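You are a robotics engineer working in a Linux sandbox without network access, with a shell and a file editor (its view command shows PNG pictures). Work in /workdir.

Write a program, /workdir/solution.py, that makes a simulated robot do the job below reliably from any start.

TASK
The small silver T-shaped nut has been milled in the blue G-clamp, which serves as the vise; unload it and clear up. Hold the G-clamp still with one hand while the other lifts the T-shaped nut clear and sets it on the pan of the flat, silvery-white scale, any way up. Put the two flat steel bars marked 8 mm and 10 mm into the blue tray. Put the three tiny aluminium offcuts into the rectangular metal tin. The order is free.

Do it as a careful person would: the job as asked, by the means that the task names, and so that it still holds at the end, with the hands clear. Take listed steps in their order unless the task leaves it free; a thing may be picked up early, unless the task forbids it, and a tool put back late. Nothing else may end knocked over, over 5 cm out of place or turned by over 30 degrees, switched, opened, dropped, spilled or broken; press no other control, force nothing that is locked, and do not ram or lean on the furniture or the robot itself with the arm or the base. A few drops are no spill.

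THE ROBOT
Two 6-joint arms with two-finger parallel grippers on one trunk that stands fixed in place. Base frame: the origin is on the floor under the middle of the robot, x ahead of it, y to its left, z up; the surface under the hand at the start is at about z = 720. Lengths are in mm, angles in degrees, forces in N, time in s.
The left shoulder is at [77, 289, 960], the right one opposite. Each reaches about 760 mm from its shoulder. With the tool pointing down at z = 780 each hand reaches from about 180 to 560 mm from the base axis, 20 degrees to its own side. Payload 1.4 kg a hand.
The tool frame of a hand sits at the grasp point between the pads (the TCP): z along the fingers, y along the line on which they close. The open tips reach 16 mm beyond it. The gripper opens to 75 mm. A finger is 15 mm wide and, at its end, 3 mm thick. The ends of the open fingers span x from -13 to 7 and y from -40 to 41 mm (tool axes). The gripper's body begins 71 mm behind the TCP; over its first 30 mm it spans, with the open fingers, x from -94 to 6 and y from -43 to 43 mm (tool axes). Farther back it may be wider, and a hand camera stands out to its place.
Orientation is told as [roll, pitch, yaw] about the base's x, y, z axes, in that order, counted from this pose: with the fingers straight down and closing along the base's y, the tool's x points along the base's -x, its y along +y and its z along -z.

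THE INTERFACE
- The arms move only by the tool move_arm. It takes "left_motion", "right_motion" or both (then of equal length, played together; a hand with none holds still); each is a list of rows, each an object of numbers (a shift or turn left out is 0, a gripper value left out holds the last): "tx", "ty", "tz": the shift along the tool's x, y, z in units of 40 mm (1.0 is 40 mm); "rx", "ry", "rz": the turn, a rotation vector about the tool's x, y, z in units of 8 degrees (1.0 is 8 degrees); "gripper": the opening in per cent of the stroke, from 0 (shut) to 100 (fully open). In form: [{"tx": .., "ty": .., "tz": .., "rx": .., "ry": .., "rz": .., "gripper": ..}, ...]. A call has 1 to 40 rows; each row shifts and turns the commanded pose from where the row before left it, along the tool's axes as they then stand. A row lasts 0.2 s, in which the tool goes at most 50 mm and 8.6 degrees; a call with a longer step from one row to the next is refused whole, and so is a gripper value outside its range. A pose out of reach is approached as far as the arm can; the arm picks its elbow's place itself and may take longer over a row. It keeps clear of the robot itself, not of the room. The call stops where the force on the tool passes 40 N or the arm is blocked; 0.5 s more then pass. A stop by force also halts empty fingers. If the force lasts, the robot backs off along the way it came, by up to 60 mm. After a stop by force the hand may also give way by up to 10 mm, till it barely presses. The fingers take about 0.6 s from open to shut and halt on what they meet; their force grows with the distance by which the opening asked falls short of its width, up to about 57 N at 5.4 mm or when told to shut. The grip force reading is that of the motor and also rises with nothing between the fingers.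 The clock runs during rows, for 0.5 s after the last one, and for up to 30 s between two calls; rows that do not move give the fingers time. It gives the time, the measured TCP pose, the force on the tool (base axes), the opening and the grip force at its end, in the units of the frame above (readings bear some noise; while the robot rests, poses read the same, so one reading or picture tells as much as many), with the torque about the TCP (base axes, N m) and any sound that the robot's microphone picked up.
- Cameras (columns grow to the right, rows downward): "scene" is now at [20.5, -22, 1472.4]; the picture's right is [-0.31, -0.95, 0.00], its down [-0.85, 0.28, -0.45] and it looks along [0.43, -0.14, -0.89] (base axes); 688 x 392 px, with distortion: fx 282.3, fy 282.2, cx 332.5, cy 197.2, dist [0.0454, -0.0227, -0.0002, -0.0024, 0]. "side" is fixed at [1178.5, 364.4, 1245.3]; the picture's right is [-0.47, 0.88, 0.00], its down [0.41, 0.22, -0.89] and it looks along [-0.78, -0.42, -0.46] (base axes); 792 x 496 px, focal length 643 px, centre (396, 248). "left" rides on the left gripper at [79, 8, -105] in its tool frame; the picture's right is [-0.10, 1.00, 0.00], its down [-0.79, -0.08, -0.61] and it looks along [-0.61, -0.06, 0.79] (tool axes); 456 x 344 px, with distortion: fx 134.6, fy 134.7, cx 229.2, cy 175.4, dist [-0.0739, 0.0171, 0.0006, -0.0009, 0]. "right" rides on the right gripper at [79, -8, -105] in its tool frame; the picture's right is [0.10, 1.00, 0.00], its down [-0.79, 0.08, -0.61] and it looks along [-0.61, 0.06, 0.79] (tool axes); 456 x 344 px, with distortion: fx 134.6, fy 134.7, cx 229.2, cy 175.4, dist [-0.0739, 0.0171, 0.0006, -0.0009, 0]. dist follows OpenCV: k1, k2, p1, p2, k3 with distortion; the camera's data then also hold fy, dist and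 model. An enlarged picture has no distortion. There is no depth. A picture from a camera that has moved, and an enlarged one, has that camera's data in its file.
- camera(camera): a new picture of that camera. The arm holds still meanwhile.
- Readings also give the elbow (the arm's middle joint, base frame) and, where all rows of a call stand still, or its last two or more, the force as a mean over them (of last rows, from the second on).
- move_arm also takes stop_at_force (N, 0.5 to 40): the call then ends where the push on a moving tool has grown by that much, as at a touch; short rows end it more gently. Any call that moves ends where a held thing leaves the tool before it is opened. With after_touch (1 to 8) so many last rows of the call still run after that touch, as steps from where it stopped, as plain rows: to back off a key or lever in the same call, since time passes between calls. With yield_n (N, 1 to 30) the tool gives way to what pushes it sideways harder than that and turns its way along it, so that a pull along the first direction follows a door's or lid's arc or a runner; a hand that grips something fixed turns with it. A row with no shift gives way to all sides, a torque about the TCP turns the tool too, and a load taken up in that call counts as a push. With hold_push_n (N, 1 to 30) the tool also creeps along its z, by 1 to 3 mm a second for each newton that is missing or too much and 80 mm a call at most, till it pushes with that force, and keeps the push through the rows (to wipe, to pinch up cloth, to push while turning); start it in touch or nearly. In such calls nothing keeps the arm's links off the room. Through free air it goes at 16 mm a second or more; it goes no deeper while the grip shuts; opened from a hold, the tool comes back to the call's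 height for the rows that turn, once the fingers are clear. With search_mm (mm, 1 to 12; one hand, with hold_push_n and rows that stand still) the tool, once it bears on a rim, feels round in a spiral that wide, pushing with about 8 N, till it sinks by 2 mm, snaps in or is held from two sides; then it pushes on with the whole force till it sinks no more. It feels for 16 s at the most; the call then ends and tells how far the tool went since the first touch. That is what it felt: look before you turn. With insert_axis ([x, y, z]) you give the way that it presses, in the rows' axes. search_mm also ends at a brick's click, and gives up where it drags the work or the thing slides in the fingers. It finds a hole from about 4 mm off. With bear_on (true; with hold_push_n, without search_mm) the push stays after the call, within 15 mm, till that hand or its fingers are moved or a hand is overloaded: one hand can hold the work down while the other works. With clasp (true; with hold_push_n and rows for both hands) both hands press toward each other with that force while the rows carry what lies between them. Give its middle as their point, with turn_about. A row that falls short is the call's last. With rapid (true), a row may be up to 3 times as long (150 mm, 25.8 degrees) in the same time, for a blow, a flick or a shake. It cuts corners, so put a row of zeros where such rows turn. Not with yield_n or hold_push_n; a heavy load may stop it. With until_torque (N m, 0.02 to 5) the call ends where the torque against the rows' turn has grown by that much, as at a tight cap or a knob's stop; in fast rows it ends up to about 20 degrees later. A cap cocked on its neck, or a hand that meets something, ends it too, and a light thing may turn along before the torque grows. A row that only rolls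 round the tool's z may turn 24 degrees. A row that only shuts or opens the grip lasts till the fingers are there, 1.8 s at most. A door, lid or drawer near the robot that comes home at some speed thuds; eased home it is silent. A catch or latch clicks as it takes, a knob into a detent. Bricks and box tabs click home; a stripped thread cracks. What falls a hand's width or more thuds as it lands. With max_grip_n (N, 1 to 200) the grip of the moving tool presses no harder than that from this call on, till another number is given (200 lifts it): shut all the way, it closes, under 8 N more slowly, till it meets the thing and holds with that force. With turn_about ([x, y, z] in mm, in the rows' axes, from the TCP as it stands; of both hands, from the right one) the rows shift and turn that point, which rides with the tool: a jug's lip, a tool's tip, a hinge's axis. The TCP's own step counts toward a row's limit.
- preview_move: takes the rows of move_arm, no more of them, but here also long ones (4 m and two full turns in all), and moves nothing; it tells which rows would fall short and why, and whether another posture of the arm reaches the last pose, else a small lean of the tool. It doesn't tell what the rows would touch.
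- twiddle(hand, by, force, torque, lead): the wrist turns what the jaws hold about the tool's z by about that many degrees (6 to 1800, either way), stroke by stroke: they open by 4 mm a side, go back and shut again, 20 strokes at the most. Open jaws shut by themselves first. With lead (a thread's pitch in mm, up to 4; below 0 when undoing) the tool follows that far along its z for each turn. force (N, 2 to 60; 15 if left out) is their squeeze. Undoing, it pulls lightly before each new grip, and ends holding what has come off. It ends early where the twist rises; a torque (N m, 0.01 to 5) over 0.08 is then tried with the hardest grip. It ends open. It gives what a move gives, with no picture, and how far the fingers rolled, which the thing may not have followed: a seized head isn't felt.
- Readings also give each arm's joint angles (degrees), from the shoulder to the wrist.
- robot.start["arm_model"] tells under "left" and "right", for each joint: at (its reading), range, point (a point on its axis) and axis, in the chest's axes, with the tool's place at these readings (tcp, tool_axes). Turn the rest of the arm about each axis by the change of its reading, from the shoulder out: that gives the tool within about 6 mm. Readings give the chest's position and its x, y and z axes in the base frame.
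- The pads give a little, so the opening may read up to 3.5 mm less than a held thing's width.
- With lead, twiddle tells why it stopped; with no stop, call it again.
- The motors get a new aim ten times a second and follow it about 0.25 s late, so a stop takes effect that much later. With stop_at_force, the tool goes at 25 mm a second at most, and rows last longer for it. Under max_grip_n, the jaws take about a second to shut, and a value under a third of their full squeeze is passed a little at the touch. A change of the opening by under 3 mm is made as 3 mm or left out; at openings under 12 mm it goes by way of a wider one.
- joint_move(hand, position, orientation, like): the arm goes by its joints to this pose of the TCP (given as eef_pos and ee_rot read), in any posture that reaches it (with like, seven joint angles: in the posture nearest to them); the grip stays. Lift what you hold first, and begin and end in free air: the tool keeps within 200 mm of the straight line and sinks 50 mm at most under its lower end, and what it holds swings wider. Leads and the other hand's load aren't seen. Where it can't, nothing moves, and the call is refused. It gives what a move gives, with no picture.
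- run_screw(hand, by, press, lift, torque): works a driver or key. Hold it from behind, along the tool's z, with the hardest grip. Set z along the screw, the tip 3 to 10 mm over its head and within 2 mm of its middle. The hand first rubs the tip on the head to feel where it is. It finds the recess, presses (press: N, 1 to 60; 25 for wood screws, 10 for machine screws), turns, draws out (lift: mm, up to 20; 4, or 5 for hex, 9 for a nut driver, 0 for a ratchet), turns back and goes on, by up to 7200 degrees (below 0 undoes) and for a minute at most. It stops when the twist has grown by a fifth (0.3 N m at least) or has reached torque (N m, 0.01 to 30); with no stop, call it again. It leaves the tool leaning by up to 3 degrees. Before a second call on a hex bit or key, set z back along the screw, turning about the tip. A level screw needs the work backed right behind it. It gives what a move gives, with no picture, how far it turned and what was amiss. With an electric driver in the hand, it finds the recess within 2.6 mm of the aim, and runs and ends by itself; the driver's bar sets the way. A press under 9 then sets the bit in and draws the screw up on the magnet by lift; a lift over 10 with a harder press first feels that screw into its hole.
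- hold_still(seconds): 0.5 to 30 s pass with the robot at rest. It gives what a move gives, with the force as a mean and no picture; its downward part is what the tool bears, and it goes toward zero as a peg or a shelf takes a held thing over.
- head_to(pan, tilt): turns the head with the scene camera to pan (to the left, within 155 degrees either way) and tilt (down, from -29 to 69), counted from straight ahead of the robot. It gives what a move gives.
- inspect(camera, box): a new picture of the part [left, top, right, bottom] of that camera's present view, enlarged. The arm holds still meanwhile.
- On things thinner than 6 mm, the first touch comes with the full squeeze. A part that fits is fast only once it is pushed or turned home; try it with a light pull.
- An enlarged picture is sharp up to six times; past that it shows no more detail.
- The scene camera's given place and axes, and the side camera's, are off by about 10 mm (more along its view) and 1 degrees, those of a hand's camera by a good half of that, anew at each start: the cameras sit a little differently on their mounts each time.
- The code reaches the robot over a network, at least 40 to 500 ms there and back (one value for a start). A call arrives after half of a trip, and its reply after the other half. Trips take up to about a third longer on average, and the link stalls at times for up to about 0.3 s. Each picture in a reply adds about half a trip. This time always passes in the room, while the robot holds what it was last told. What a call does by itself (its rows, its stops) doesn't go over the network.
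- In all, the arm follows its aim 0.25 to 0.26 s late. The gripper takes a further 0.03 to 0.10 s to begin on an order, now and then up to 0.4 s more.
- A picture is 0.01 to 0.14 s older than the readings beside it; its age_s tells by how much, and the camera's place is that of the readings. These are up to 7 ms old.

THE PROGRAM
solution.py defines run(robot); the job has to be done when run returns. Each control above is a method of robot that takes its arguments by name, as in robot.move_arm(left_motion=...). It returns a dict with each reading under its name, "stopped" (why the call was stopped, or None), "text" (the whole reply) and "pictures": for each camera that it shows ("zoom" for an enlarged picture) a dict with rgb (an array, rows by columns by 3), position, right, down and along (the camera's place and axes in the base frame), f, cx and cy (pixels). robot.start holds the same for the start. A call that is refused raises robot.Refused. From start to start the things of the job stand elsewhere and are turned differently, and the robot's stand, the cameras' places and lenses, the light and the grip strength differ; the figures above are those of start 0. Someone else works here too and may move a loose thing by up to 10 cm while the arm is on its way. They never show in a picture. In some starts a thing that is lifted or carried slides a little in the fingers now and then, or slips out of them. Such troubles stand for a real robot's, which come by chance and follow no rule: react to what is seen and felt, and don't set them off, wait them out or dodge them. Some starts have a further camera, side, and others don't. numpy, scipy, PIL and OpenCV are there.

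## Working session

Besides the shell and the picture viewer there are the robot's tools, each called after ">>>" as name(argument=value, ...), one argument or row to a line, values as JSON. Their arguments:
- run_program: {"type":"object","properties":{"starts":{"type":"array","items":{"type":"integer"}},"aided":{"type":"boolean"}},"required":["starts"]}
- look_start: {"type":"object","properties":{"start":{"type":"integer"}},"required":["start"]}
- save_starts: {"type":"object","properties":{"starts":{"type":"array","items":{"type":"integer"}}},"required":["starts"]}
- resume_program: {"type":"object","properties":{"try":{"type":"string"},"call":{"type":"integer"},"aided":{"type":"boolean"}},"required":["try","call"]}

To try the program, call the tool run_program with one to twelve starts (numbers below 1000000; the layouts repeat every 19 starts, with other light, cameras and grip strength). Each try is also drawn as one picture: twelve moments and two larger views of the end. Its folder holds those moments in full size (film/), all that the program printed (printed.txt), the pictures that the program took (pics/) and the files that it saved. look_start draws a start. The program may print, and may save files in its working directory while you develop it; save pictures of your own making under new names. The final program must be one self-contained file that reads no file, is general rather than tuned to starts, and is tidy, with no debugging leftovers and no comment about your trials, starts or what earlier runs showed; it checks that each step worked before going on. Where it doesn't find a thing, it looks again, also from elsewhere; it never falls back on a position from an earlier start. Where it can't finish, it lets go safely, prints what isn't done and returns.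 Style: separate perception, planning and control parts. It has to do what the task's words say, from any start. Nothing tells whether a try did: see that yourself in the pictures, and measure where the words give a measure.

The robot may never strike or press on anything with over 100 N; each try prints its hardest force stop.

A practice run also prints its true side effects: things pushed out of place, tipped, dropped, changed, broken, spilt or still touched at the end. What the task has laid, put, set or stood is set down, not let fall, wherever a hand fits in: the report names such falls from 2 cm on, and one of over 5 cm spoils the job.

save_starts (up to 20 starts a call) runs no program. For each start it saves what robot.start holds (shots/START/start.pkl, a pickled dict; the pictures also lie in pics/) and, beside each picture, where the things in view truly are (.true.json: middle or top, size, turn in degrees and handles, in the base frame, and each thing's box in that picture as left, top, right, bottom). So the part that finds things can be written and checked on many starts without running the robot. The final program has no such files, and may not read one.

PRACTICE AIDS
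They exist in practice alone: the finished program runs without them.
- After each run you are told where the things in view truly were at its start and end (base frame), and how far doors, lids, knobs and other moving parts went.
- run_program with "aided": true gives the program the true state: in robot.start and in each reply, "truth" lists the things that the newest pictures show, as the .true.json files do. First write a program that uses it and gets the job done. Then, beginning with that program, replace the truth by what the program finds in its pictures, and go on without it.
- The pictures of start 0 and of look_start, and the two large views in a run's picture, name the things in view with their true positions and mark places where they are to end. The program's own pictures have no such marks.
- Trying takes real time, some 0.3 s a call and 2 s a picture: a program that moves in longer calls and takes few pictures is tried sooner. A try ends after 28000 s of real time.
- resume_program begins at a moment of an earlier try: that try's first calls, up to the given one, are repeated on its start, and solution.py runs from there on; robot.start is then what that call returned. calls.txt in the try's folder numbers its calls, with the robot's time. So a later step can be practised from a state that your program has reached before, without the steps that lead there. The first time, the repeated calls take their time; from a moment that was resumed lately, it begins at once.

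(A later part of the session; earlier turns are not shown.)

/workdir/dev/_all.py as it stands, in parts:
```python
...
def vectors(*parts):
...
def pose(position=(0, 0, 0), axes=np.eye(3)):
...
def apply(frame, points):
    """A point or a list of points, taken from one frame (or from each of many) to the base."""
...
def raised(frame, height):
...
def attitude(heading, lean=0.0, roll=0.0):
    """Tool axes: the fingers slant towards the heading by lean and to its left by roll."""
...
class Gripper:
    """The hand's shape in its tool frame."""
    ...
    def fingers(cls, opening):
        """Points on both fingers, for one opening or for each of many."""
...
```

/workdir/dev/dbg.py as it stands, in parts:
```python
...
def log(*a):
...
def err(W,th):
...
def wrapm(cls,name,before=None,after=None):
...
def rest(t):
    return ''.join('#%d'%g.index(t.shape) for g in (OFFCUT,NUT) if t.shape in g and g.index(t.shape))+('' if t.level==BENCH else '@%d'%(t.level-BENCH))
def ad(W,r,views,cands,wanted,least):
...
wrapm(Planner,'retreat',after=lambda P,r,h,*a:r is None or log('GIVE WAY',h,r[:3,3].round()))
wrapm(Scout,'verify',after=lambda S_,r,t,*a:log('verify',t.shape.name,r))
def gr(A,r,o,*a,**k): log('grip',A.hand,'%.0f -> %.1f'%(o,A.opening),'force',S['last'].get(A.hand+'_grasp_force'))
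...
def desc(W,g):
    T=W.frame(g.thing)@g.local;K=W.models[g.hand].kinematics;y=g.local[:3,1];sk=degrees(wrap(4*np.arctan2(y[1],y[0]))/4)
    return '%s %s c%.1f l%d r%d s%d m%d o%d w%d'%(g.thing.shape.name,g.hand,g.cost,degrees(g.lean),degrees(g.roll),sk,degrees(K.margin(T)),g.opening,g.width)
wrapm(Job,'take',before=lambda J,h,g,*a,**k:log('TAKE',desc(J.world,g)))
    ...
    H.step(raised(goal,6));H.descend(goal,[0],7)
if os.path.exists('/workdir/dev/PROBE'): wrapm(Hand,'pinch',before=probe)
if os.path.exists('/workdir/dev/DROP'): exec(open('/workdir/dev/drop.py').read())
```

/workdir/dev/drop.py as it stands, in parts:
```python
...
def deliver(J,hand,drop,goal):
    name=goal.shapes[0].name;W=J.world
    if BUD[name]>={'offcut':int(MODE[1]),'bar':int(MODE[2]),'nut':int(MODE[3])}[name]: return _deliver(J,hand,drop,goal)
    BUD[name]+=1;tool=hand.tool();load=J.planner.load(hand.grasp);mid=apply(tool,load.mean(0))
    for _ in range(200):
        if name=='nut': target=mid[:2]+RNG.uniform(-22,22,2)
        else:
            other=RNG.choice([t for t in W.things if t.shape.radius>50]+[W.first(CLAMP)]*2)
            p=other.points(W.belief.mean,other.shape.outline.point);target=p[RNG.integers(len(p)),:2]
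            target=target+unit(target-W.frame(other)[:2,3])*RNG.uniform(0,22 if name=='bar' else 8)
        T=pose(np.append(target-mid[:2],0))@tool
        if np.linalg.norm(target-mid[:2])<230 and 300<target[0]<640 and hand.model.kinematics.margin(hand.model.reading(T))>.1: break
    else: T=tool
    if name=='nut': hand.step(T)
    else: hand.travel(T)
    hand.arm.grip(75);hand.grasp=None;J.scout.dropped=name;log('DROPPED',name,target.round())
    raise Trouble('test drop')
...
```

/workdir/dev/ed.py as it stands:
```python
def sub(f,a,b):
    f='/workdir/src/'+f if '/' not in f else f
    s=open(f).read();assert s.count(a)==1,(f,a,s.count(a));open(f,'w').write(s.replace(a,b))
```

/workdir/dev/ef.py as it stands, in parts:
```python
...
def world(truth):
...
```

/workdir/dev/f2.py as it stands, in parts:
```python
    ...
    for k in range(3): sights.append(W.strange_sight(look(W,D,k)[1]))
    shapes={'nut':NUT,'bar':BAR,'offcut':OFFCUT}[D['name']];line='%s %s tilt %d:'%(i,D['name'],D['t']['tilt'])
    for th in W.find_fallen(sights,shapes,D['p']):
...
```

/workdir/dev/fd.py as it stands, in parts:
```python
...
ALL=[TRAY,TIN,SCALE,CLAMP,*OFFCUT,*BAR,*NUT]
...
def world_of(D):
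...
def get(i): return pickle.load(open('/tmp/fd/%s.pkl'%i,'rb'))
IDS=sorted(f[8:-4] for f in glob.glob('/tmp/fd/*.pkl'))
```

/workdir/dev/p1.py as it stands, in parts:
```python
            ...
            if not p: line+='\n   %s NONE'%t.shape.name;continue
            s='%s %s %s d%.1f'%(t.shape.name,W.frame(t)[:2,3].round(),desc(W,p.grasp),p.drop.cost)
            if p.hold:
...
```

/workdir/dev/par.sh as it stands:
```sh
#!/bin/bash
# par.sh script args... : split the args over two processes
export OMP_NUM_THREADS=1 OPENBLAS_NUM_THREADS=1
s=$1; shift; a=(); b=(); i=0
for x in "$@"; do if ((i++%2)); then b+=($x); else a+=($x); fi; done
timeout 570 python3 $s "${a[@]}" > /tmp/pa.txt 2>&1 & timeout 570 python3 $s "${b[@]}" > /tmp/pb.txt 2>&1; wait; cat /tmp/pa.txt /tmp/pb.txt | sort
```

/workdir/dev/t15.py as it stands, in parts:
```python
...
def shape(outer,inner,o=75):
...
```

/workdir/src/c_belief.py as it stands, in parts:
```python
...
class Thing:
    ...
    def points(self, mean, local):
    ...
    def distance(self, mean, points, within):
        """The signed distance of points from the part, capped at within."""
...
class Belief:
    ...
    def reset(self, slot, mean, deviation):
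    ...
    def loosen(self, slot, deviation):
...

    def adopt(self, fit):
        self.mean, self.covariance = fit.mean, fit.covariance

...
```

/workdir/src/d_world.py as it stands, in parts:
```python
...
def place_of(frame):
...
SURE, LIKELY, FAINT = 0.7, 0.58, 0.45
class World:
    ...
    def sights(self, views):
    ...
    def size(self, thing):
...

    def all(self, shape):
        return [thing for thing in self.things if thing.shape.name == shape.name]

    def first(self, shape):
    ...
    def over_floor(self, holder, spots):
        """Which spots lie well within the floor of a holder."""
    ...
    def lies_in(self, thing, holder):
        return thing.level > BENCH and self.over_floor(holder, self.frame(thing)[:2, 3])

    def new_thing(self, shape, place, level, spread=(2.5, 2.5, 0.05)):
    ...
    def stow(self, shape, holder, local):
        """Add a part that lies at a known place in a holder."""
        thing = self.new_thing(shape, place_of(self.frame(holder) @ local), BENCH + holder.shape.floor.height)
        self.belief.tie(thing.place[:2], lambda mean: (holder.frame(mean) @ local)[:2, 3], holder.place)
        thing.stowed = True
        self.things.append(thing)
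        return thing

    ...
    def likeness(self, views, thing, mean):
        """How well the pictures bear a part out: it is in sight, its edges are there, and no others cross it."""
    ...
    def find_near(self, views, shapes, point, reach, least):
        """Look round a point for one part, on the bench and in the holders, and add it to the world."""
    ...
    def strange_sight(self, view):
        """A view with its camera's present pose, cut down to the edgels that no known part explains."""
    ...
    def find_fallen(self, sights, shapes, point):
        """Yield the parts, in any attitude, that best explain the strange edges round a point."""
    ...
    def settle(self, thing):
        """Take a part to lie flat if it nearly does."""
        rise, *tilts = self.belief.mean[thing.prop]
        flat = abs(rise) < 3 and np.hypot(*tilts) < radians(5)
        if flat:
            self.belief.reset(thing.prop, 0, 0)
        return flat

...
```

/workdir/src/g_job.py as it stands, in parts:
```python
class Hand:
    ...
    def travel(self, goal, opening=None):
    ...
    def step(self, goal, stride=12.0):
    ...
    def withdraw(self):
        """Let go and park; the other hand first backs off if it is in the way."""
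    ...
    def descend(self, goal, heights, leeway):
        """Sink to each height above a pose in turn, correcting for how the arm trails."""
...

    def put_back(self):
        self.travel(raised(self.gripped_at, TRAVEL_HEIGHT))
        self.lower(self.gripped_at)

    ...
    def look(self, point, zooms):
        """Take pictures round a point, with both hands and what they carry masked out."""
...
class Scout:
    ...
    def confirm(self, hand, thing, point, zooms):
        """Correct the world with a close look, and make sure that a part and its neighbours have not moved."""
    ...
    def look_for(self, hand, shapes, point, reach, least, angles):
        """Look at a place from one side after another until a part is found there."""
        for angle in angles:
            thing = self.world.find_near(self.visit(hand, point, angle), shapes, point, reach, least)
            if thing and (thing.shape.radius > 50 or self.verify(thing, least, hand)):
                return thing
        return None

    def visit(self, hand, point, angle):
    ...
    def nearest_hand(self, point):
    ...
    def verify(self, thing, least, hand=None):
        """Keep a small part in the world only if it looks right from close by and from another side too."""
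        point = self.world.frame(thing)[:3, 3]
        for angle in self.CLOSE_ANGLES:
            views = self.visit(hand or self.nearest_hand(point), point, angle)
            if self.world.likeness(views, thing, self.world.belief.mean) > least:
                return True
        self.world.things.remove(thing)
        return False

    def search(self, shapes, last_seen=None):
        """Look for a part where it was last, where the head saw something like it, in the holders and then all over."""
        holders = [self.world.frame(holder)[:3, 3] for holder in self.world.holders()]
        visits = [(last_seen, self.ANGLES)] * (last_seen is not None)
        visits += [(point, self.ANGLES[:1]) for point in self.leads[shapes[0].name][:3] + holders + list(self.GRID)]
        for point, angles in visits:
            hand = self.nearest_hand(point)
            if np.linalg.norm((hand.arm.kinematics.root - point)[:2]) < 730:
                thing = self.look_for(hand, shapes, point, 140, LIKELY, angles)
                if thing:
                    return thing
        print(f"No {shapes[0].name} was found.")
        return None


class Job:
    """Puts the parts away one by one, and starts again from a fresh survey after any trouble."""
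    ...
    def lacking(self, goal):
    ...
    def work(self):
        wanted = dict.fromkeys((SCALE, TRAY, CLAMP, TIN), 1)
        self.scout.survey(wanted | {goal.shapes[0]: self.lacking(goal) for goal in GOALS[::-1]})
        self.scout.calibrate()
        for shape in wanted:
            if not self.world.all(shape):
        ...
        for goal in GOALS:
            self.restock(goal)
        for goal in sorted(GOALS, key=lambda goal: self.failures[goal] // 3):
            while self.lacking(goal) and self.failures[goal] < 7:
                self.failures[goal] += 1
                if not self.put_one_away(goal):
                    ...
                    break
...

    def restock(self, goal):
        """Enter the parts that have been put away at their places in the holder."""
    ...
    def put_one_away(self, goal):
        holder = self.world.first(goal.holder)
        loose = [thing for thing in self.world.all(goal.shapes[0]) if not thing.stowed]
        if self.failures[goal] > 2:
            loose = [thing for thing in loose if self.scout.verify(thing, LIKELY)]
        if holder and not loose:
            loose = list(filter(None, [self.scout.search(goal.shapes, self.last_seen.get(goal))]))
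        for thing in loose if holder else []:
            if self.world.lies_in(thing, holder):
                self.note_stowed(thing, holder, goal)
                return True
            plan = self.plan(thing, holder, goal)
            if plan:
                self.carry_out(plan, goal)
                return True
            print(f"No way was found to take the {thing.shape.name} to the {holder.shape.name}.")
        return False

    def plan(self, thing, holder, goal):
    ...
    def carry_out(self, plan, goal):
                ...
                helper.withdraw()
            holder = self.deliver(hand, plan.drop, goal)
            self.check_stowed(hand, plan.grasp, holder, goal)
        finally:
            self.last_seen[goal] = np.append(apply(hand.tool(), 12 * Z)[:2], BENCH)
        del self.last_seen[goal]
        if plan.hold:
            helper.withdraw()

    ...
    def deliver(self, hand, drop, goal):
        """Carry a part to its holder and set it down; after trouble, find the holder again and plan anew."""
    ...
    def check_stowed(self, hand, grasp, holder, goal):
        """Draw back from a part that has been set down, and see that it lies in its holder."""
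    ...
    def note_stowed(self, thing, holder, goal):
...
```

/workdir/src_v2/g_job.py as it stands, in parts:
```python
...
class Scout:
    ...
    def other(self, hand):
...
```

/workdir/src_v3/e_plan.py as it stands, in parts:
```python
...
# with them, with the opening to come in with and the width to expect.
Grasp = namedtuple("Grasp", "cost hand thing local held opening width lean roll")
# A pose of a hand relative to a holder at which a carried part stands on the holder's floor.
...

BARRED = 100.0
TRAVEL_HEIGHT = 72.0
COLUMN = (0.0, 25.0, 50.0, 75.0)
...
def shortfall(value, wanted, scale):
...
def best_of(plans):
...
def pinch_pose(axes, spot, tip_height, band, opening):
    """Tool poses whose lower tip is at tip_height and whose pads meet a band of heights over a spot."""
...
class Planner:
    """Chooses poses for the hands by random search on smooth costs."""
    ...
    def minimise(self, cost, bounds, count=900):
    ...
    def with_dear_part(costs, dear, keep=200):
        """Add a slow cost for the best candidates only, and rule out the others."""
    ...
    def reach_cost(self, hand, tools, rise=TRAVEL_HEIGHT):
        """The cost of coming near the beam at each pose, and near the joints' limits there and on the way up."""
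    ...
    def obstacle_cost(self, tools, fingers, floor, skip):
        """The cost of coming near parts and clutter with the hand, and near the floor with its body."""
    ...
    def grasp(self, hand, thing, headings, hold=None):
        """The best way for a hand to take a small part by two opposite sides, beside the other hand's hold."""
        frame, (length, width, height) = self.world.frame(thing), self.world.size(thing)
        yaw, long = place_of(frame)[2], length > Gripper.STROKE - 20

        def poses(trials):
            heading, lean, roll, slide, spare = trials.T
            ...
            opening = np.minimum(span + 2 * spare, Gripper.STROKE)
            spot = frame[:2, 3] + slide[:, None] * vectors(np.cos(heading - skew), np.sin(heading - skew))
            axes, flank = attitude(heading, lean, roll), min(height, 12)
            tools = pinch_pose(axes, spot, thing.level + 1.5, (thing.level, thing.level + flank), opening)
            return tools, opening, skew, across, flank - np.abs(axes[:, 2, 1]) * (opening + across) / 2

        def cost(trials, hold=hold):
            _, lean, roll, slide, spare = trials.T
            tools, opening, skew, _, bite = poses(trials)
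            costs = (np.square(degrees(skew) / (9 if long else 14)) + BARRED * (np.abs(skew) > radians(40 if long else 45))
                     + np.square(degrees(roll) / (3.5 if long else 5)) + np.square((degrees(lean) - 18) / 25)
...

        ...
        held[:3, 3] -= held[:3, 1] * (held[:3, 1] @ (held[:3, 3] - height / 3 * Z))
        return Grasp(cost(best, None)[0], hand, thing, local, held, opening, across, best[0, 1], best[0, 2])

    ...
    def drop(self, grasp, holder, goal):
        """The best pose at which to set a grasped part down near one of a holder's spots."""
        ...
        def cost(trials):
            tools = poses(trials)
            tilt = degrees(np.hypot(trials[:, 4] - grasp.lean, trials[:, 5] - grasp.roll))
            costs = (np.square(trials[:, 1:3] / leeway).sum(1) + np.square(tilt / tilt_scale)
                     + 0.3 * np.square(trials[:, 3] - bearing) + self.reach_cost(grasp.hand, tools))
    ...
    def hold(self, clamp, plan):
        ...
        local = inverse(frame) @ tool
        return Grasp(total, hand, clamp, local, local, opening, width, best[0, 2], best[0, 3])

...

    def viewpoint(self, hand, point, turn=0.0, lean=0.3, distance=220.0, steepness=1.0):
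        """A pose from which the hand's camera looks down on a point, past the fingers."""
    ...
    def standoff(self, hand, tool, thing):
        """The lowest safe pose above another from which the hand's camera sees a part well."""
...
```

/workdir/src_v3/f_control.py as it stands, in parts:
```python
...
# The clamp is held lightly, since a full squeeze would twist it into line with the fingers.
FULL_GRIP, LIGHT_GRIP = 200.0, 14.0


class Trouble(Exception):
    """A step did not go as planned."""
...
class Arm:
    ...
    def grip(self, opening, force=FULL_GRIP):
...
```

```bash
cd /workdir; cat > /tmp/e1.py <<'EOF'
import sys; sys.path.insert(0,'/workdir/dev')
from ed import sub
f='c_belief.py'
sub(f,'''    def adopt(self, fit):''','''    def pin(self, slot):
        """Learn that some entries are exactly zero."""
        gain = self.covariance[:, slot] @ inverse(self.covariance[np.ix_(slot, slot)])
        self.mean, self.covariance = self.mean - gain @ self.mean[slot], self.covariance - gain @ self.covariance[slot]
        self.reset(slot, 0, 0)

    def adopt(self, fit):''')
f='d_world.py'
sub(f,'''        flat = abs(rise) < 3 and np.hypot(*tilts) < radians(5)
        if flat:
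            self.belief.reset(thing.prop, 0, 0)''','''        flat = rise < 3 and np.hypot(*tilts) < radians(5.5)
        if flat:
            self.belief.pin(thing.prop)''')
sub(f,'''        return thing.level > BENCH and self.over_floor(holder, self.frame(thing)[:2, 3])
''','''        return thing.level > BENCH and self.over_floor(holder, self.spot(thing)[:2]) and self.rise(thing) < 8
''')
sub(f,'''    def all(self, shape):''','''    def spot(self, thing):
        """The point of the bench under a part's middle."""
        return np.append(self.belief.mean[thing.place[:2]], BENCH)

    def rise(self, thing):
        return self.belief.mean[thing.prop[0]]

    def loose(self, shape):
        return [thing for thing in self.all(shape) if not thing.stowed]

    def all(self, shape):''')
f='e_plan.py'
sub(f,'"cost hand thing local held opening width lean roll"','"cost hand thing local held opening width"')
sub(f,'''
BARRED = 100.0''','''# A pose at which shut fingers touch the top of a part, and the shift by which they are to draw it along.
Drag = namedtuple("Drag", "cost hand thing local shift")

BARRED = 100.0''')
sub(f,'''        yaw, long = place_of(frame)[2], length > Gripper.STROKE - 20
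''','''        yaw, long = place_of(frame)[2], length > Gripper.STROKE - 20
        floor, flank = thing.level + max(self.world.rise(thing) - 4, 0), min(height, 12)
''')
sub(f,'''            spot = frame[:2, 3] + slide[:, None] * vectors(np.cos(heading - skew), np.sin(heading - skew))
            axes, flank = attitude(heading, lean, roll), min(height, 12)
            tools = pinch_pose(axes, spot, thing.level + 1.5, (thing.level, thing.level + flank), opening)
''','''            spot = self.world.spot(thing)[:2] + slide[:, None] * vectors(np.cos(heading - skew), np.sin(heading - skew))
            axes = attitude(heading, lean, roll)
            tools = pinch_pose(axes, spot, floor + 1.5, (floor, floor + flank), opening)
''')
sub(f,'''            _, lean, roll, slide, spare = trials.T
            tools, opening, skew, _, bite = poses(trials)
''','''            _, lean, _, slide, spare = trials.T
            tools, opening, skew, _, bite = poses(trials)
            roll = tools[:, :3, 1] @ frame[:3, 2]
''')
sub(f,'''local, held, opening, across, best[0, 1], best[0, 2])''','''local, held, opening, across)''')
sub(f,'''local, local, opening, width, best[0, 2], best[0, 3])''','''local, local, opening, width)''')
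sub(f,'''            tilt = degrees(np.hypot(trials[:, 4] - grasp.lean, trials[:, 5] - grasp.roll))
''','''            tilt = degrees(np.linalg.norm(tools[:, 2, :3] - grasp.held[2, :3], axis=1))
''')
sub(f,'''    def viewpoint(self''','''    def drag(self, hand, thing):
        """The best way to draw a hemmed-in part into the open with the shut fingers on its top."""
        frame, bearing = self.world.frame(thing), self.bearing(hand, self.world.spot(thing))
        top = apply(frame, self.world.size(thing)[2] * Z)
        outline = thing.points(self.world.belief.mean, thing.shape.outline.point) * [1, 1, 0] + (thing.level + 8) * Z

        def poses(trials):
            heading, lean, way, length = trials.T
            tools = pinch_pose(attitude(heading, lean), top[:2], top[2], (top[2], top[2]), np.zeros(len(trials)))
            return tools, length[:, None] * vectors(np.cos(way), np.sin(way), 0)

        def cost(trials):
            tools, shifts = poses(trials)
            ends = pose(shifts) @ tools
            costs = (np.square(trials[:, 1] / 0.5) + trials[:, 3] / 30
                     + self.reach_cost(hand, tools) + self.reach_cost(hand, ends))

            def dear(chosen):
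                way = outline + np.multiply.outer(np.linspace(0.2, 1, 5), shifts[chosen])[:, :, None]
                room = np.minimum(self.distance(way, [thing]), self.world.clutter.query(way[..., :2])[0] + 8).min(-1)
                return (shortfall(room, 2, 2).mean(0) + shortfall(room[-1], 20, 4)
                        + sum(self.obstacle_cost(at[chosen], Gripper.fingers(0), thing.level, [thing]) for at in (tools, ends)))
            return self.with_dear_part(costs, dear, 600)

        best, total = self.minimise(cost, [(bearing - 2, bearing + 2), radians([0, 45]), (-4, 4), (20, 90)])
        tool, shift = (values[0] for values in poses(best))
        return Drag(total, hand, thing, inverse(frame) @ tool, shift)

    def viewpoint(self''')
f='g_job.py'
sub(f,'''    def put_back(self):''','''    def drag(self, touch, shift):
        """Press lightly on a part's top, by commanding a pose below it, and draw the part along."""
        self.descend(touch, [40, 15, 3], 7)
        pressing = raised(touch, -PRESS_DEPTH)
        for goal in (pressing, pose(shift) @ pressing, pose(shift) @ raised(touch, 15)):
            self.step(goal, 6)

    def put_back(self):''')
sub(f,'''        for angle in angles:
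            thing = self.world.find_near(self.visit(hand, point, angle), shapes, point, reach, least)
            if thing and (thing.shape.radius > 50 or self.verify(thing, least, hand)):
                return thing
        return None
''','''        small, sights = shapes[0].radius < 50, []
        for angle in angles:
            views = self.visit(hand, point, angle)
            thing = self.world.find_near(views, shapes, point, reach, least)
            if thing and (not small or self.verify(thing, least, hand)):
                return thing
            sights.append(self.world.strange_sight(views[-1]))
        fallen = self.world.find_fallen(sights, shapes, point) if small and len(sights) > 1 else []
        return next((thing for thing in fallen if self.verify(thing, least, hand)), None)
''')
sub(f,'''        """Keep a small part in the world only if it looks right from close by and from another side too."""
        point = self.world.frame(thing)[:3, 3]
        for angle in self.CLOSE_ANGLES:
            views = self.visit(hand or self.nearest_hand(point), point, angle)
            if self.world.likeness(views, thing, self.world.belief.mean) > least:
                return True
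        self.world.things.remove(thing)
        return False

    def search(self, shapes, last_seen=None):
        """Look for a part where it was last, where the head saw something like it, in the holders and then all over."""
        holders = [self.world.frame(holder)[:3, 3] for holder in self.world.holders()]
        visits = [(last_seen, self.ANGLES)] * (last_seen is not None)
        visits += [(point, self.ANGLES[:1]) for point in self.leads[shapes[0].name][:3] + holders + list(self.GRID)]
        for point, angles in visits:
            hand = self.nearest_hand(point)
            if np.linalg.norm((hand.arm.kinematics.root - point)[:2]) < 730:
                thing = self.look_for(hand, shapes, point, 140, LIKELY, angles)
                if thing:
                    return thing
        print(f"No {shapes[0].name} was found.")
        return None
''','''        """Keep a small part only if it looks right from close by; one that lies askew must do so from two sides."""
        point, likenesses = self.world.spot(thing), []
        self.world.belief.loosen(thing.prop, [4, 0.1, 0.1])
        for angle in self.CLOSE_ANGLES:
            views = self.visit(hand or self.nearest_hand(point), point, angle)
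            likenesses.append(self.world.likeness(views, thing, self.world.belief.mean))
            if likenesses[-1] > least and self.world.settle(thing):
                return True
        if np.mean(likenesses) < least:
            self.world.things.remove(thing)
        return thing in self.world.things

    def recover(self, shapes, count, point):
        """Take a close look where a part went astray: it may have fallen and lie any way up."""
        for thing in self.world.loose(shapes[0]):
            if np.linalg.norm(self.world.spot(thing) - point) < 120:
                self.verify(thing, LIKELY)
        if len(self.world.loose(shapes[0])) < count:
            self.look_for(self.nearest_hand(point), shapes, point, 140, LIKELY, self.ANGLES)

    def search(self, shapes):
        """Look for a part where the head saw something like it, in the holders and then all over."""
        holders = [self.world.spot(holder) for holder in self.world.holders()]
        for point in self.leads[shapes[0].name][:3] + holders + list(self.GRID):
            hand = self.nearest_hand(point)
            if np.linalg.norm((hand.arm.kinematics.root - point)[:2]) < 730:
                if self.look_for(hand, shapes, point, 140, LIKELY, self.ANGLES[:1]):
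                    return
        print(f"No {shapes[0].name} was found.")
''')
sub(f,'''            self.restock(goal)
        for goal in sorted(''','''            self.restock(goal)
        for goal, point in self.last_seen.items():
            self.scout.recover(goal.shapes, self.lacking(goal), point)
        for goal in sorted(''')
sub(f,'''        loose = [thing for thing in self.world.all(goal.shapes[0]) if not thing.stowed]
        if self.failures[goal] > 2:
            loose = [thing for thing in loose if self.scout.verify(thing, LIKELY)]
        if holder and not loose:
            loose = list(filter(None, [self.scout.search(goal.shapes, self.last_seen.get(goal))]))
        for thing in loose if holder else []:
            if self.world.lies_in(thing, holder):
                self.note_stowed(thing, holder, goal)
                return True
            plan = self.plan(thing, holder, goal)
            if plan:
                self.carry_out(plan, goal)
                return True
            print(f"No way was found to take the {thing.shape.name} to the {holder.shape.name}.")
        return False
''','''        if holder and not self.world.loose(goal.shapes[0]):
            self.scout.search(goal.shapes)
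        loose = self.world.loose(goal.shapes[0]) if holder else []
        if goal in self.last_seen:
            loose.sort(key=lambda thing: np.linalg.norm(self.world.spot(thing) - self.last_seen[goal]))
        for thing in loose:
            if self.world.lies_in(thing, holder):
                self.note_stowed(thing, holder, goal)
                return True
            plan = self.plan(thing, holder, goal)
            if plan:
                self.carry_out(plan, goal)
                return True
            print(f"No way was found to take the {thing.shape.name} to the {holder.shape.name}.")
        if loose:
            self.draw_out(loose[0], goal)
        return False

    def draw_out(self, thing, goal):
        """Move a part that can't be gripped where it lies, and start again from there."""
        drag = best_of(self.planner.drag(name, thing) for name in HANDS)
        if drag:
            hand, touch = self.hands[drag.hand], partial(self.planner.tool, drag)
            self.last_seen[goal] = self.world.spot(thing) + drag.shift
            hand.other.withdraw()
            hand.arm.grip(0, LIGHT_GRIP)
            hand.travel(self.planner.standoff(hand.name, touch(), thing))
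            self.scout.confirm(hand, thing, self.world.spot(thing), [1.7, 3.4])
            hand.drag(touch(), drag.shift)
            raise Trouble(f"the {thing.shape.name} had to be drawn into the open")
''')
sub(f,'''        del self.last_seen[goal]
''','')
sub(f,'''        thing.stowed = True
        self.stowed[goal].append(''','''        thing.stowed = True
        self.last_seen.pop(goal, None)
        self.stowed[goal].append(''')
sub(f,'''            holder = self.deliver(hand, plan.drop, goal)
            self.check_stowed(hand, plan.grasp, holder, goal)
        finally:
            self.last_seen[goal] = np.append(apply(hand.tool(), 12 * Z)[:2], BENCH)
''','''            holder = self.deliver(hand, plan.drop, goal)
        finally:
            self.last_seen[goal] = np.append(apply(hand.tool(), 12 * Z)[:2], BENCH)
        self.check_stowed(hand, plan.grasp, holder, goal)
''')
sub('f_control.py','''FULL_GRIP, LIGHT_GRIP = 200.0, 14.0
''','''FULL_GRIP, LIGHT_GRIP = 200.0, 14.0
# The soft arm presses with some 5 to 10 N when it is sent this far below what it touches.
PRESS_DEPTH = 18.0
''')
sub('dev/dbg.py',"degrees(g.lean),degrees(g.roll),sk","degrees(np.arcsin(T[2,0])),degrees(np.arcsin(T[2,1])),sk")
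sub('dev/p1.py',"degrees(g.lean),degrees(g.roll),sk","degrees(np.arcsin(T[2,0])),degrees(np.arcsin(T[2,1])),sk")
sub('dev/dbg.py',"wrapm(Scout,'verify',after=lambda S_,r,t,*a:log('verify',t.shape.name,r))","""wrapm(Scout,'verify',after=lambda S_,r,t,*a:log('verify',t.shape.name,rest(t),r,err(S_.world,t),'rise %.0f tilt %.0f'%(S_.world.rise(t),degrees(np.hypot(*S_.world.belief.mean[t.prop[1:]])))))
wrapm(World,'find_fallen',before=lambda W,s,sh,p:log('fallen search',sh[0].name))
wrapm(Hand,'drag',before=lambda H,t,s:log('DRAG',H.name,t[:3,3].round(),s.round()))""")
sub('dev/dbg.py',"for g in (OFFCUT,NUT)","for g in (OFFCUT,NUT,BAR)")
EOF
python3 /tmp/e1.py
cat > dev/f3.py <<'EOF'
from fd import *
def desc(W,g):
    T=W.frame(g.thing)@g.local;return '%s c%.1f l%d r%d o%d w%d'%(g.hand[0],g.cost,degrees(np.arcsin(T[2,0])),degrees(np.arcsin(T[2,1])),g.opening,g.width)
for i in (sys.argv[1:] or IDS):
    D=get(i);W=world_of(D);sights=[];t0=time.time()
    W.things=[t for t in W.things if t.shape.name!=D['name'] or np.linalg.norm(W.frame(t)[:2,3]-D['at'][:2])>15]
    for k in range(3): sights.append(W.strange_sight(look(W,D,k)[1]))
    goal=[g for g in GOALS if g.shapes[0].name==D['name']][0];line='%s %s tilt %d:'%(i,D['name'],D['t']['tilt'])
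    th=next(W.find_fallen(sights,goal.shapes,D['p']));W.belief.loosen(th.prop,[4,.1,.1])
    for k in (3,4):
        vs=look(W,D,k)
        if W.likeness(vs,th,W.belief.mean)>LIKELY and W.settle(th): line+=' flat';break
    P=Planner(W);J=Job.__new__(Job);J.world=W;J.planner=P;H=W.first(goal.holder)
    pickle.dump([(ALL.index(t.shape),W.belief.mean[t.slot],t.level) for t in W.things],open('/tmp/fw_%s.pkl'%i,'wb'))
    p=J.plan(th,H,goal)
    line+=' NONE' if not p else ' %s d%.1f'%(desc(W,p.grasp),p.drop.cost)+(' hold '+desc(W,p.hold) if p.hold else '')
    if not p or p.grasp.cost>12:
        d=best_of(P.drag(h,th) for h in HANDS);line+=' drag '+str(d and (d.hand,round(d.cost,1),d.shift.round()))
    print(line,'%.0fs'%(time.time()-t0),flush=True)
EOF
dev/par.sh dev/f3.py $(ls /tmp/fd | sed 's/.pkl//' | grep -v "_7[34]")
```

```text
2022_165 bar tilt 180: flat r c7.1 l-8 r1 o42 w34 d0.1 13s
2022_215 bar tilt 0: flat NONE drag ('right', np.float64(1.1), array([-7., 19.,  0.])) 17s
2022_261 bar tilt 0: flat r c12.7 l-40 r3 o42 w34 d0.2 drag ('right', np.float64(2.0), array([-48., -17.,   0.])) 13s
2022_325 nut tilt 117: flat r c2.6 l-27 r-1 o52 w25 d0.0 hold l c2.9 l-50 r0 o31 w11 31s
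2024_185 bar tilt 11: r c7.1 l-20 r0 o44 w34 d0.2 16s
2024_234 bar tilt 0: flat r c4.6 l-19 r1 o66 w34 d0.1 12s
2024_375 nut tilt 90: flat r c4.2 l-19 r2 o52 w25 d0.0 hold l c14.5 l-51 r6 o33 w11 55s
2024_477 bar tilt 17: r c2.2 l-16 r-1 o60 w34 d0.2 12s
2024_609 nut tilt 90: flat r c2.7 l-17 r5 o47 w21 d0.0 hold l c4.8 l-50 r-7 o34 w11 38s
2024_682 nut tilt 110: NONE drag ('right', np.float64(1.8), array([ -2., -53.,   0.])) 31s
2025_184 bar tilt 26: r c1.8 l-24 r3 o61 w34 d0.2 13s
2025_236 bar tilt 0: flat l c2.2 l-44 r0 o54 w34 d0.1 11s
2025_284 bar tilt 24: r c8.8 l-15 r-4 o62 w34 d0.1 15s
2025_373 nut tilt 0: flat r c0.1 l-14 r1 o44 w21 d0.0 hold l c4.7 l-48 r-11 o40 w21 38s
2025_433 nut tilt 0: flat r c0.0 l-19 r0 o49 w25 d0.0 hold l c2.9 l-49 r-4 o31 w11 33s
2025_496 nut tilt 0: flat r c0.5 l-11 r1 o52 w25 d0.0 hold l c3.4 l-50 r-5 o34 w11 41s
2027_166 bar tilt 173: r c0.9 l-24 r2 o59 w34 d0.2 15s
2027_215 bar tilt 163: r c5.2 l-23 r-4 o52 w34 d0.1 12s
2028_185 bar tilt 0: flat r c0.6 l-12 r0 o54 w34 d0.1 13s
2028_234 bar tilt 9: r c22.2 l-6 r-5 o44 w34 d0.4 drag ('right', np.float64(4.2), array([ 41., -80.,   0.])) 20s
2028_282 bar tilt 180: flat r c0.1 l-15 r-1 o58 w35 d0.1 14s
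2028_331 bar tilt 22: l c8.1 l-22 r0 o66 w35 d0.1 16s
2028_417 nut tilt 0: flat r c8.3 l-21 r-3 o49 w25 d0.0 hold l c2.0 l-50 r-1 o32 w11 43s
2030_186 bar tilt 14: r c6.8 l-32 r4 o57 w34 d0.2 12s
2030_237 bar tilt 19: r c5.3 l-29 r0 o65 w34 d0.2 13s
2030_292 bar tilt 0: flat r c0.1 l-21 r0 o58 w34 d0.2 13s
2030_342 bar tilt 180: flat r c3.9 l-47 r0 o50 w34 d0.1 14s
2030_425 nut tilt 90: flat r c0.6 l-8 r2 o42 w17 d0.0 hold l c9.8 l-46 r19 o45 w21 37s
2030_492 nut tilt 117: flat r c0.3 l-29 r1 o46 w23 d0.0 hold l c4.2 l-50 r2 o31 w11 43s
```

```bash
cd /workdir; cat > /tmp/e1.py <<'EOF'
import sys; sys.path.insert(0,'/workdir/dev')
from ed import sub
sub('e_plan.py','''        outline = thing.points(self.world.belief.mean, thing.shape.outline.point) * [1, 1, 0] + (thing.level + 8) * Z
''','''        body = thing.points(self.world.belief.mean, thing.shape.edges.point[::4])
''')
sub('e_plan.py','way = outline + np','way = body + np')
sub('dev/drop.py',"[W.first(CLAMP)]*2","W.all(CLAMP)*2")
EOF
python3 /tmp/e1.py; echo "run 0 3 2" > dev/DROP; cat > dev/sum.sh <<'EOF'
for f in "$@"; do echo "== $f"; grep "DATA\|PRINT\|TAKE\|verify\|DRAG\|fallen s\|END\|Error" $f/dbg.txt | awk '/DATA/{n=1} n' | grep -v "test drop\|Done:" | sed "s/'//g; s/centre: //; s/foot_top_z: //; s/PRINT Setback: //; s/^\[\([0-9]*\) [0-9]*s\]/\1/" | cut -c1-110; done
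EOF
```

```text
(no output)
```

>>> run_program(
  starts=[2031,2033,2034,2035],
  aided=true,
)

```text
start 2031: the program ran to its end; ended at 1084 s after 590 calls; force stops 0; side effects: none; picture: runs/024_start2031/film.png
truly, at the start (base frame, mm): g clamp middle [450.0, -133.0, 733.0], turned 0.0 degrees; t-slot nut middle [502.0, -146.0, 729.0], turned -90.0 degrees; parts scale pan top [410.0, -465.0, 738.0], turned 0.0 degrees; steel parallel middle [281.0, -73.0, 725.0], turned 55.0 degrees; hardware tray middle [360.0, -298.0, 735.0], turned 0.0 degrees; steel parallel middle [492.0, -303.0, 724.0], turned 27.0 degrees; aluminium offcut middle [570.0, 102.0, 726.0], turned -153.0 degrees; offcut tin middle [403.0, 213.0, 745.0], turned 105.0 degrees; aluminium offcut middle [354.0, 83.0, 726.0], turned 107.0 degrees; aluminium offcut middle [268.0, 1.0, 726.0], turned -70.0 degrees; parts scale middle [410.0, -483.0, 729.0], turned 0.0 degrees; spanner middle [610.0, -233.0, 725.0], turned -78.0 degrees
truly, at the end (base frame, mm): g clamp middle [452.0, -135.0, 733.0], turned -2.0 degrees; t-slot nut middle [409.0, -463.0, 751.0], turned -25.0 degrees; parts scale pan top [410.0, -465.0, 738.0], turned 0.0 degrees; steel parallel middle [287.0, -294.0, 729.0], turned 90.0 degrees; hardware tray middle [327.0, -295.0, 735.0], turned 0.0 degrees; steel parallel middle [360.0, -296.0, 728.0], turned 179.0 degrees; aluminium offcut middle [393.0, 251.0, 730.0], turned 108.0 degrees; offcut tin middle [405.0, 213.0, 745.0], turned 105.0 degrees; aluminium offcut middle [410.0, 214.0, 730.0], turned 171.0 degrees; aluminium offcut middle [417.0, 179.0, 730.0], turned -65.0 degrees; parts scale middle [410.0, -483.0, 729.0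], turned 0.0 degrees
truly, parts that move: parts scale tare button slides from 0 (shut) to 2 (open) mm: -0 at the start, -0 to -0 on the way, -0 at the end
Setback: test drop.
No clamp was found.
Setback: test drop.
Setback: the right arm stopped in row 6 (right hand): the held thing left the tool; the commanded pose is now the measured one.
Setback: the right arm stopped in row 7 (right hand): the held thing left the tool; the commanded pose is now the measured one.
Setback: test drop.
Setback: test drop.
Done: 3 x offcut to the tin.
Done: 2 x bar to the tray.
Done: 1 x nut to the scale.

start 2033: the program ran to its end; ended at 978 s after 538 calls; force stops 0; side effects: none; picture: runs/024_start2033/film.png
truly, at the start (base frame, mm): g clamp middle [550.0, -82.0, 733.0], turned 0.0 degrees; t-slot nut middle [602.0, -95.0, 729.0], turned -90.0 degrees; parts scale pan top [510.0, -414.0, 738.0], turned 0.0 degrees; steel parallel middle [402.0, 53.0, 725.0], turned -115.0 degrees; hardware tray middle [460.0, -247.0, 735.0], turned 0.0 degrees; steel parallel middle [597.0, -236.0, 724.0], turned -91.0 degrees; aluminium offcut middle [643.0, 269.0, 726.0], turned -75.0 degrees; offcut tin middle [539.0, 296.0, 745.0], turned 100.0 degrees; aluminium offcut middle [547.0, 82.0, 726.0], turned -79.0 degrees; aluminium offcut middle [591.0, 15.0, 726.0], turned 165.0 degrees; parts scale middle [510.0, -432.0, 729.0], turned 0.0 degrees
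truly, at the end (base frame, mm): g clamp middle [551.0, -89.0, 733.0], turned 0.0 degrees; t-slot nut middle [513.0, -414.0, 747.0], turned 160.0 degrees; parts scale pan top [510.0, -414.0, 738.0], turned 0.0 degrees; steel parallel middle [432.0, -246.0, 729.0], turned -179.0 degrees; hardware tray middle [460.0, -247.0, 735.0], turned 0.0 degrees; steel parallel middle [502.0, -247.0, 728.0], turned -92.0 degrees; aluminium offcut middle [535.0, 332.0, 730.0], turned -67.0 degrees; offcut tin middle [547.0, 291.0, 745.0], turned 102.0 degrees; aluminium offcut middle [547.0, 292.0, 730.0], turned 4.0 degrees; aluminium offcut middle [551.0, 258.0, 730.0], turned 120.0 degrees
truly, parts that move: parts scale tare button slides from 0 (shut) to 2 (open) mm: -0 at the start, -0 to -0 on the way, -0 at the end
Setback: test drop.
Setback: the right arm stopped in row 7 (right hand): the held thing left the tool; the commanded pose is now the measured one.
Setback: the bar is not where it was.
Setback: test drop.
Setback: test drop.
Setback: test drop.
Setback: test drop.
Done: 3 x offcut to the tin.
Done: 2 x bar to the tray.
Done: 1 x nut to the scale.

start 2034: the program ran to its end; ended at 935 s after 494 calls; force stops 0; side effects: none; picture: runs/024_start2034/film.png
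truly, at the start (base frame, mm): g clamp middle [550.0, -65.0, 733.0], turned 0.0 degrees; t-slot nut middle [602.0, -78.0, 729.0], turned -90.0 degrees; parts scale pan top [510.0, -397.0, 738.0], turned 0.0 degrees; steel parallel middle [410.0, 45.0, 725.0], turned 1.0 degrees; hardware tray middle [460.0, -230.0, 735.0], turned 0.0 degrees; steel parallel middle [595.0, -156.0, 724.0], turned -168.0 degrees; aluminium offcut middle [718.0, 234.0, 726.0], turned -62.0 degrees; offcut tin middle [502.0, 278.0, 745.0], turned 140.0 degrees; aluminium offcut middle [521.0, 151.0, 726.0], turned -156.0 degrees; aluminium offcut middle [559.0, 14.0, 726.0], turned -161.0 degrees; parts scale middle [510.0, -415.0, 729.0], turned 0.0 degrees
truly, at the end (base frame, mm): g clamp middle [551.0, -66.0, 733.0], turned 0.0 degrees; t-slot nut middle [510.0, -401.0, 747.0], turned 74.0 degrees; parts scale pan top [510.0, -397.0, 738.0], turned 0.0 degrees; steel parallel middle [495.0, -232.0, 729.0], turned 0.0 degrees; hardware tray middle [462.0, -230.0, 735.0], turned 0.0 degrees; steel parallel middle [420.0, -233.0, 728.0], turned -89.0 degrees; aluminium offcut middle [540.0, 256.0, 730.0], turned -93.0 degrees; offcut tin middle [503.0, 280.0, 745.0], turned 139.0 degrees; aluminium offcut middle [469.0, 306.0, 730.0], turned -127.0 degrees; aluminium offcut middle [501.0, 281.0, 730.0], turned -73.0 degrees
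truly, parts that move: parts scale tare button slides from 0 (shut) to 2 (open) mm: -0 at the start, -0 to -0 on the way, -0 at the end
Setback: test drop.
Setback: test drop.
Setback: test drop.
Setback: the bar is not where it was.
Setback: test drop.
Setback: test drop.
Done: 3 x offcut to the tin.
Done: 2 x bar to the tray.
Done: 1 x nut to the scale.

start 2035: the program ran to its end; ended at 1119 s after 565 calls; force stops 0; side effects: parallel on the floor; picture: runs/024_start2035/film.png
truly, at the start (base frame, mm): g clamp middle [500.0, -148.0, 733.0], turned 0.0 degrees; t-slot nut middle [552.0, -161.0, 729.0], turned -90.0 degrees; parts scale pan top [460.0, -480.0, 738.0], turned 0.0 degrees; steel parallel middle [430.0, -47.0, 725.0], turned -30.0 degrees; hardware tray middle [410.0, -313.0, 735.0], turned 0.0 degrees; steel parallel middle [558.0, -319.0, 724.0], turned 130.0 degrees; aluminium offcut middle [693.0, 31.0, 726.0], turned 94.0 degrees; offcut tin middle [437.0, 270.0, 745.0], turned -36.0 degrees; aluminium offcut middle [540.0, 62.0, 726.0], turned -20.0 degrees; aluminium offcut middle [346.0, 9.0, 726.0], turned -171.0 degrees; parts scale middle [460.0, -498.0, 729.0], turned 0.0 degrees; spanner middle [660.0, -248.0, 725.0], turned -78.0 degrees
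truly, at the end (base frame, mm): g clamp middle [515.0, -157.0, 733.0], turned 7.0 degrees; t-slot nut middle [458.0, -477.0, 747.0], turned 66.0 degrees; parts scale pan top [460.0, -480.0, 738.0], turned 0.0 degrees; steel parallel middle [-27.0, -525.0, 5.0], turned -143.0 degrees; hardware tray middle [410.0, -313.0, 735.0], turned 0.0 degrees; steel parallel middle [373.0, -313.0, 728.0], turned -177.0 degrees; aluminium offcut middle [443.0, 271.0, 730.0], turned 76.0 degrees; offcut tin middle [437.0, 270.0, 745.0], turned -36.0 degrees; aluminium offcut middle [468.0, 246.0, 730.0], turned -33.0 degrees; aluminium offcut middle [405.0, 293.0, 730.0], turned 145.0 degrees
truly, parts that move: parts scale tare button slides from 0 (shut) to 2 (open) mm: -0 at the start, -0 to -0 on the way, -0 at the end
Setback: test drop.
Setback: test drop.
Setback: test drop.
No bar was found.
Setback: test drop.
Setback: test drop.
No way was found to take the nut to the scale.
Setback: the nut had to be drawn into the open.
Done: 3 x offcut to the tin.
Done: 2 x bar to the tray.
Done: 1 x nut to the scale.
```

```bash
cd /workdir; bash dev/sum.sh runs/024_start2035 runs/024_start2031
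```

```text
== runs/024_start2035
124 DATA 121 124 bar [ 413. -170.] {[379.0, -147.0, 735.0], yaw: -31.0, tilt: 16, [720.0, 749.0]}
150 verify bar  True (-0.4 0.6 0°) rise 11 tilt 13
150 TAKE bar right c0.2 l-17 r0 s1 m50 o59 w34
167 DATA 164 167 bar [ 316. -308.] {[558.0, -319.0, 724.0], yaw: 130.0, tilt: 0, [720.0, 728.0]}
196 fallen search bar
202 verify bar #1 False  rise 38 tilt 13
208 verify bar  False  rise 15 tilt 17
208 TAKE bar right c0.0 l-19 r0 s0 m42 o58 w35
225 DATA 222 225 bar [ 527. -105.] {[525.0, -91.0, 734.0], yaw: 130.0, tilt: 15, [720.0, 748.0]}
251 verify bar  False (2.7 2.0 4°) rise -1 tilt 4
260 verify bar  False (3.4 1.5 5°) rise -1 tilt 3
272 verify bar  True (2.0 0.8 3°) rise 2 tilt 6
272 TAKE bar right c11.0 l-9 r-2 s18 m4 o68 w34
370 PRINT No bar was found.
370 TAKE clamp left c10.7 l-39 r-20 s10 m52 o40 w21
379 TAKE nut right c7.5 l-16 r10 s5 m40 o48 w21
400 DATA 397 400 nut [ 536. -147.] {[522.0, -127.0, 730.0], yaw: 91.0, tilt: 117, [716.0, 744.0]}
426 verify nut #2 True (-0.1 -2.4 -180°) rise 0 tilt 0
435 verify bar @4 True (-1.7 -0.9 0°) rise 0 tilt 0
437 TAKE clamp left c4.8 l-50 r-5 s0 m39 o30 w11
447 TAKE nut right c3.0 l-21 r4 s-4 m31 o50 w25
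468 DATA 465 468 nut [ 518. -133.] {[487.0, -131.0, 733.0], yaw: -151.0, tilt: 90, [720.0, 746.0]}
494 verify nut #4 True (-0.9 -0.2 179°) rise 0 tilt 0
494 PRINT No way was found to take the nut to the scale.
498 DRAG right [ 486. -131.  763.] [ 61. -59.   0.]
504 the nut had to be drawn into the open.
527 verify nut  True (-0.6 -0.6 -1°) rise 0 tilt 0
529 TAKE clamp left c11.0 l-51 r-5 s0 m10 o28 w11
539 TAKE nut right c9.4 l-14 r10 s0 m9 o33 w21
565 END cpu 285 real 2080 mem 608
== runs/024_start2031
123 DATA 120 123 bar [483. -99.] {[465.0, -96.0, 738.0], yaw: 28.0, tilt: 9, [730.0, 746.0]}
223 PRINT No clamp was found.
231 verify bar  False (11.7 -3.9 -0°) rise 0 tilt 0
240 verify bar  False (6.0 -1.0 -1°) rise 6 tilt 4
249 verify bar  False (4.4 2.1 -2°) rise -1 tilt 8
258 verify bar  False (6.7 -3.2 -1°) rise 2 tilt 13
258 fallen search bar
264 verify bar  True (3.8 -3.5 -2°) rise 13 tilt 10
264 TAKE bar right c2.2 l-14 r-4 s0 m55 o58 w34
281 DATA 278 281 bar [ 448. -292.] {[478.0, -296.0, 724.0], yaw: 28.0, tilt: 0, [720.0, 728.0]}
307 verify bar  True (0.1 -4.4 -1°) rise 0 tilt 0
307 TAKE bar right c0.0 l-14 r0 s0 m62 o58 w34
318 the right arm stopped in row 6 (right hand): the held thing left the tool; the commanded pose is now the m
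342 verify bar  True (-0.6 -4.0 -1°) rise 0 tilt 0
342 TAKE bar right c0.2 l-10 r0 s0 m55 o58 w34
362 TAKE bar right c2.5 l-1 r0 s0 m56 o53 w35
385 TAKE clamp left c10.8 l-46 r16 s-33 m29 o40 w21
395 TAKE nut right c2.7 l-13 r6 s3 m52 o47 w21
405 the right arm stopped in row 7 (right hand): the held thing left the tool; the commanded pose is now the m
437 verify nut #2 True (1.7 -3.7 -0°) rise 0 tilt 0
439 TAKE clamp left c1.1 l-37 r-1 s0 m31 o28 w11
449 TAKE nut right c2.4 l-34 r1 s-11 m47 o47 w23
470 DATA 467 470 nut [ 509. -178.] {[512.0, -178.0, 730.0], yaw: 166.0, tilt: 117, [716.0, 744.0]}
496 verify nut #2 True (1.8 -4.8 -0°) rise 0 tilt 0
498 TAKE clamp left c1.0 l-35 r-2 s0 m31 o33 w11
508 TAKE nut right c0.2 l-21 r0 s-5 m52 o50 w23
529 DATA 526 529 nut [ 527. -165.] {[514.0, -195.0, 733.0], yaw: 54.0, tilt: 90, [720.0, 746.0]}
552 verify nut #4 True (2.5 -4.5 179°) rise 0 tilt 0
554 TAKE clamp left c0.9 l-36 r-1 s0 m33 o34 w11
564 TAKE nut right c2.8 l-21 r0 s-13 m61 o46 w17
590 END cpu 207 real 2003 mem 606
```

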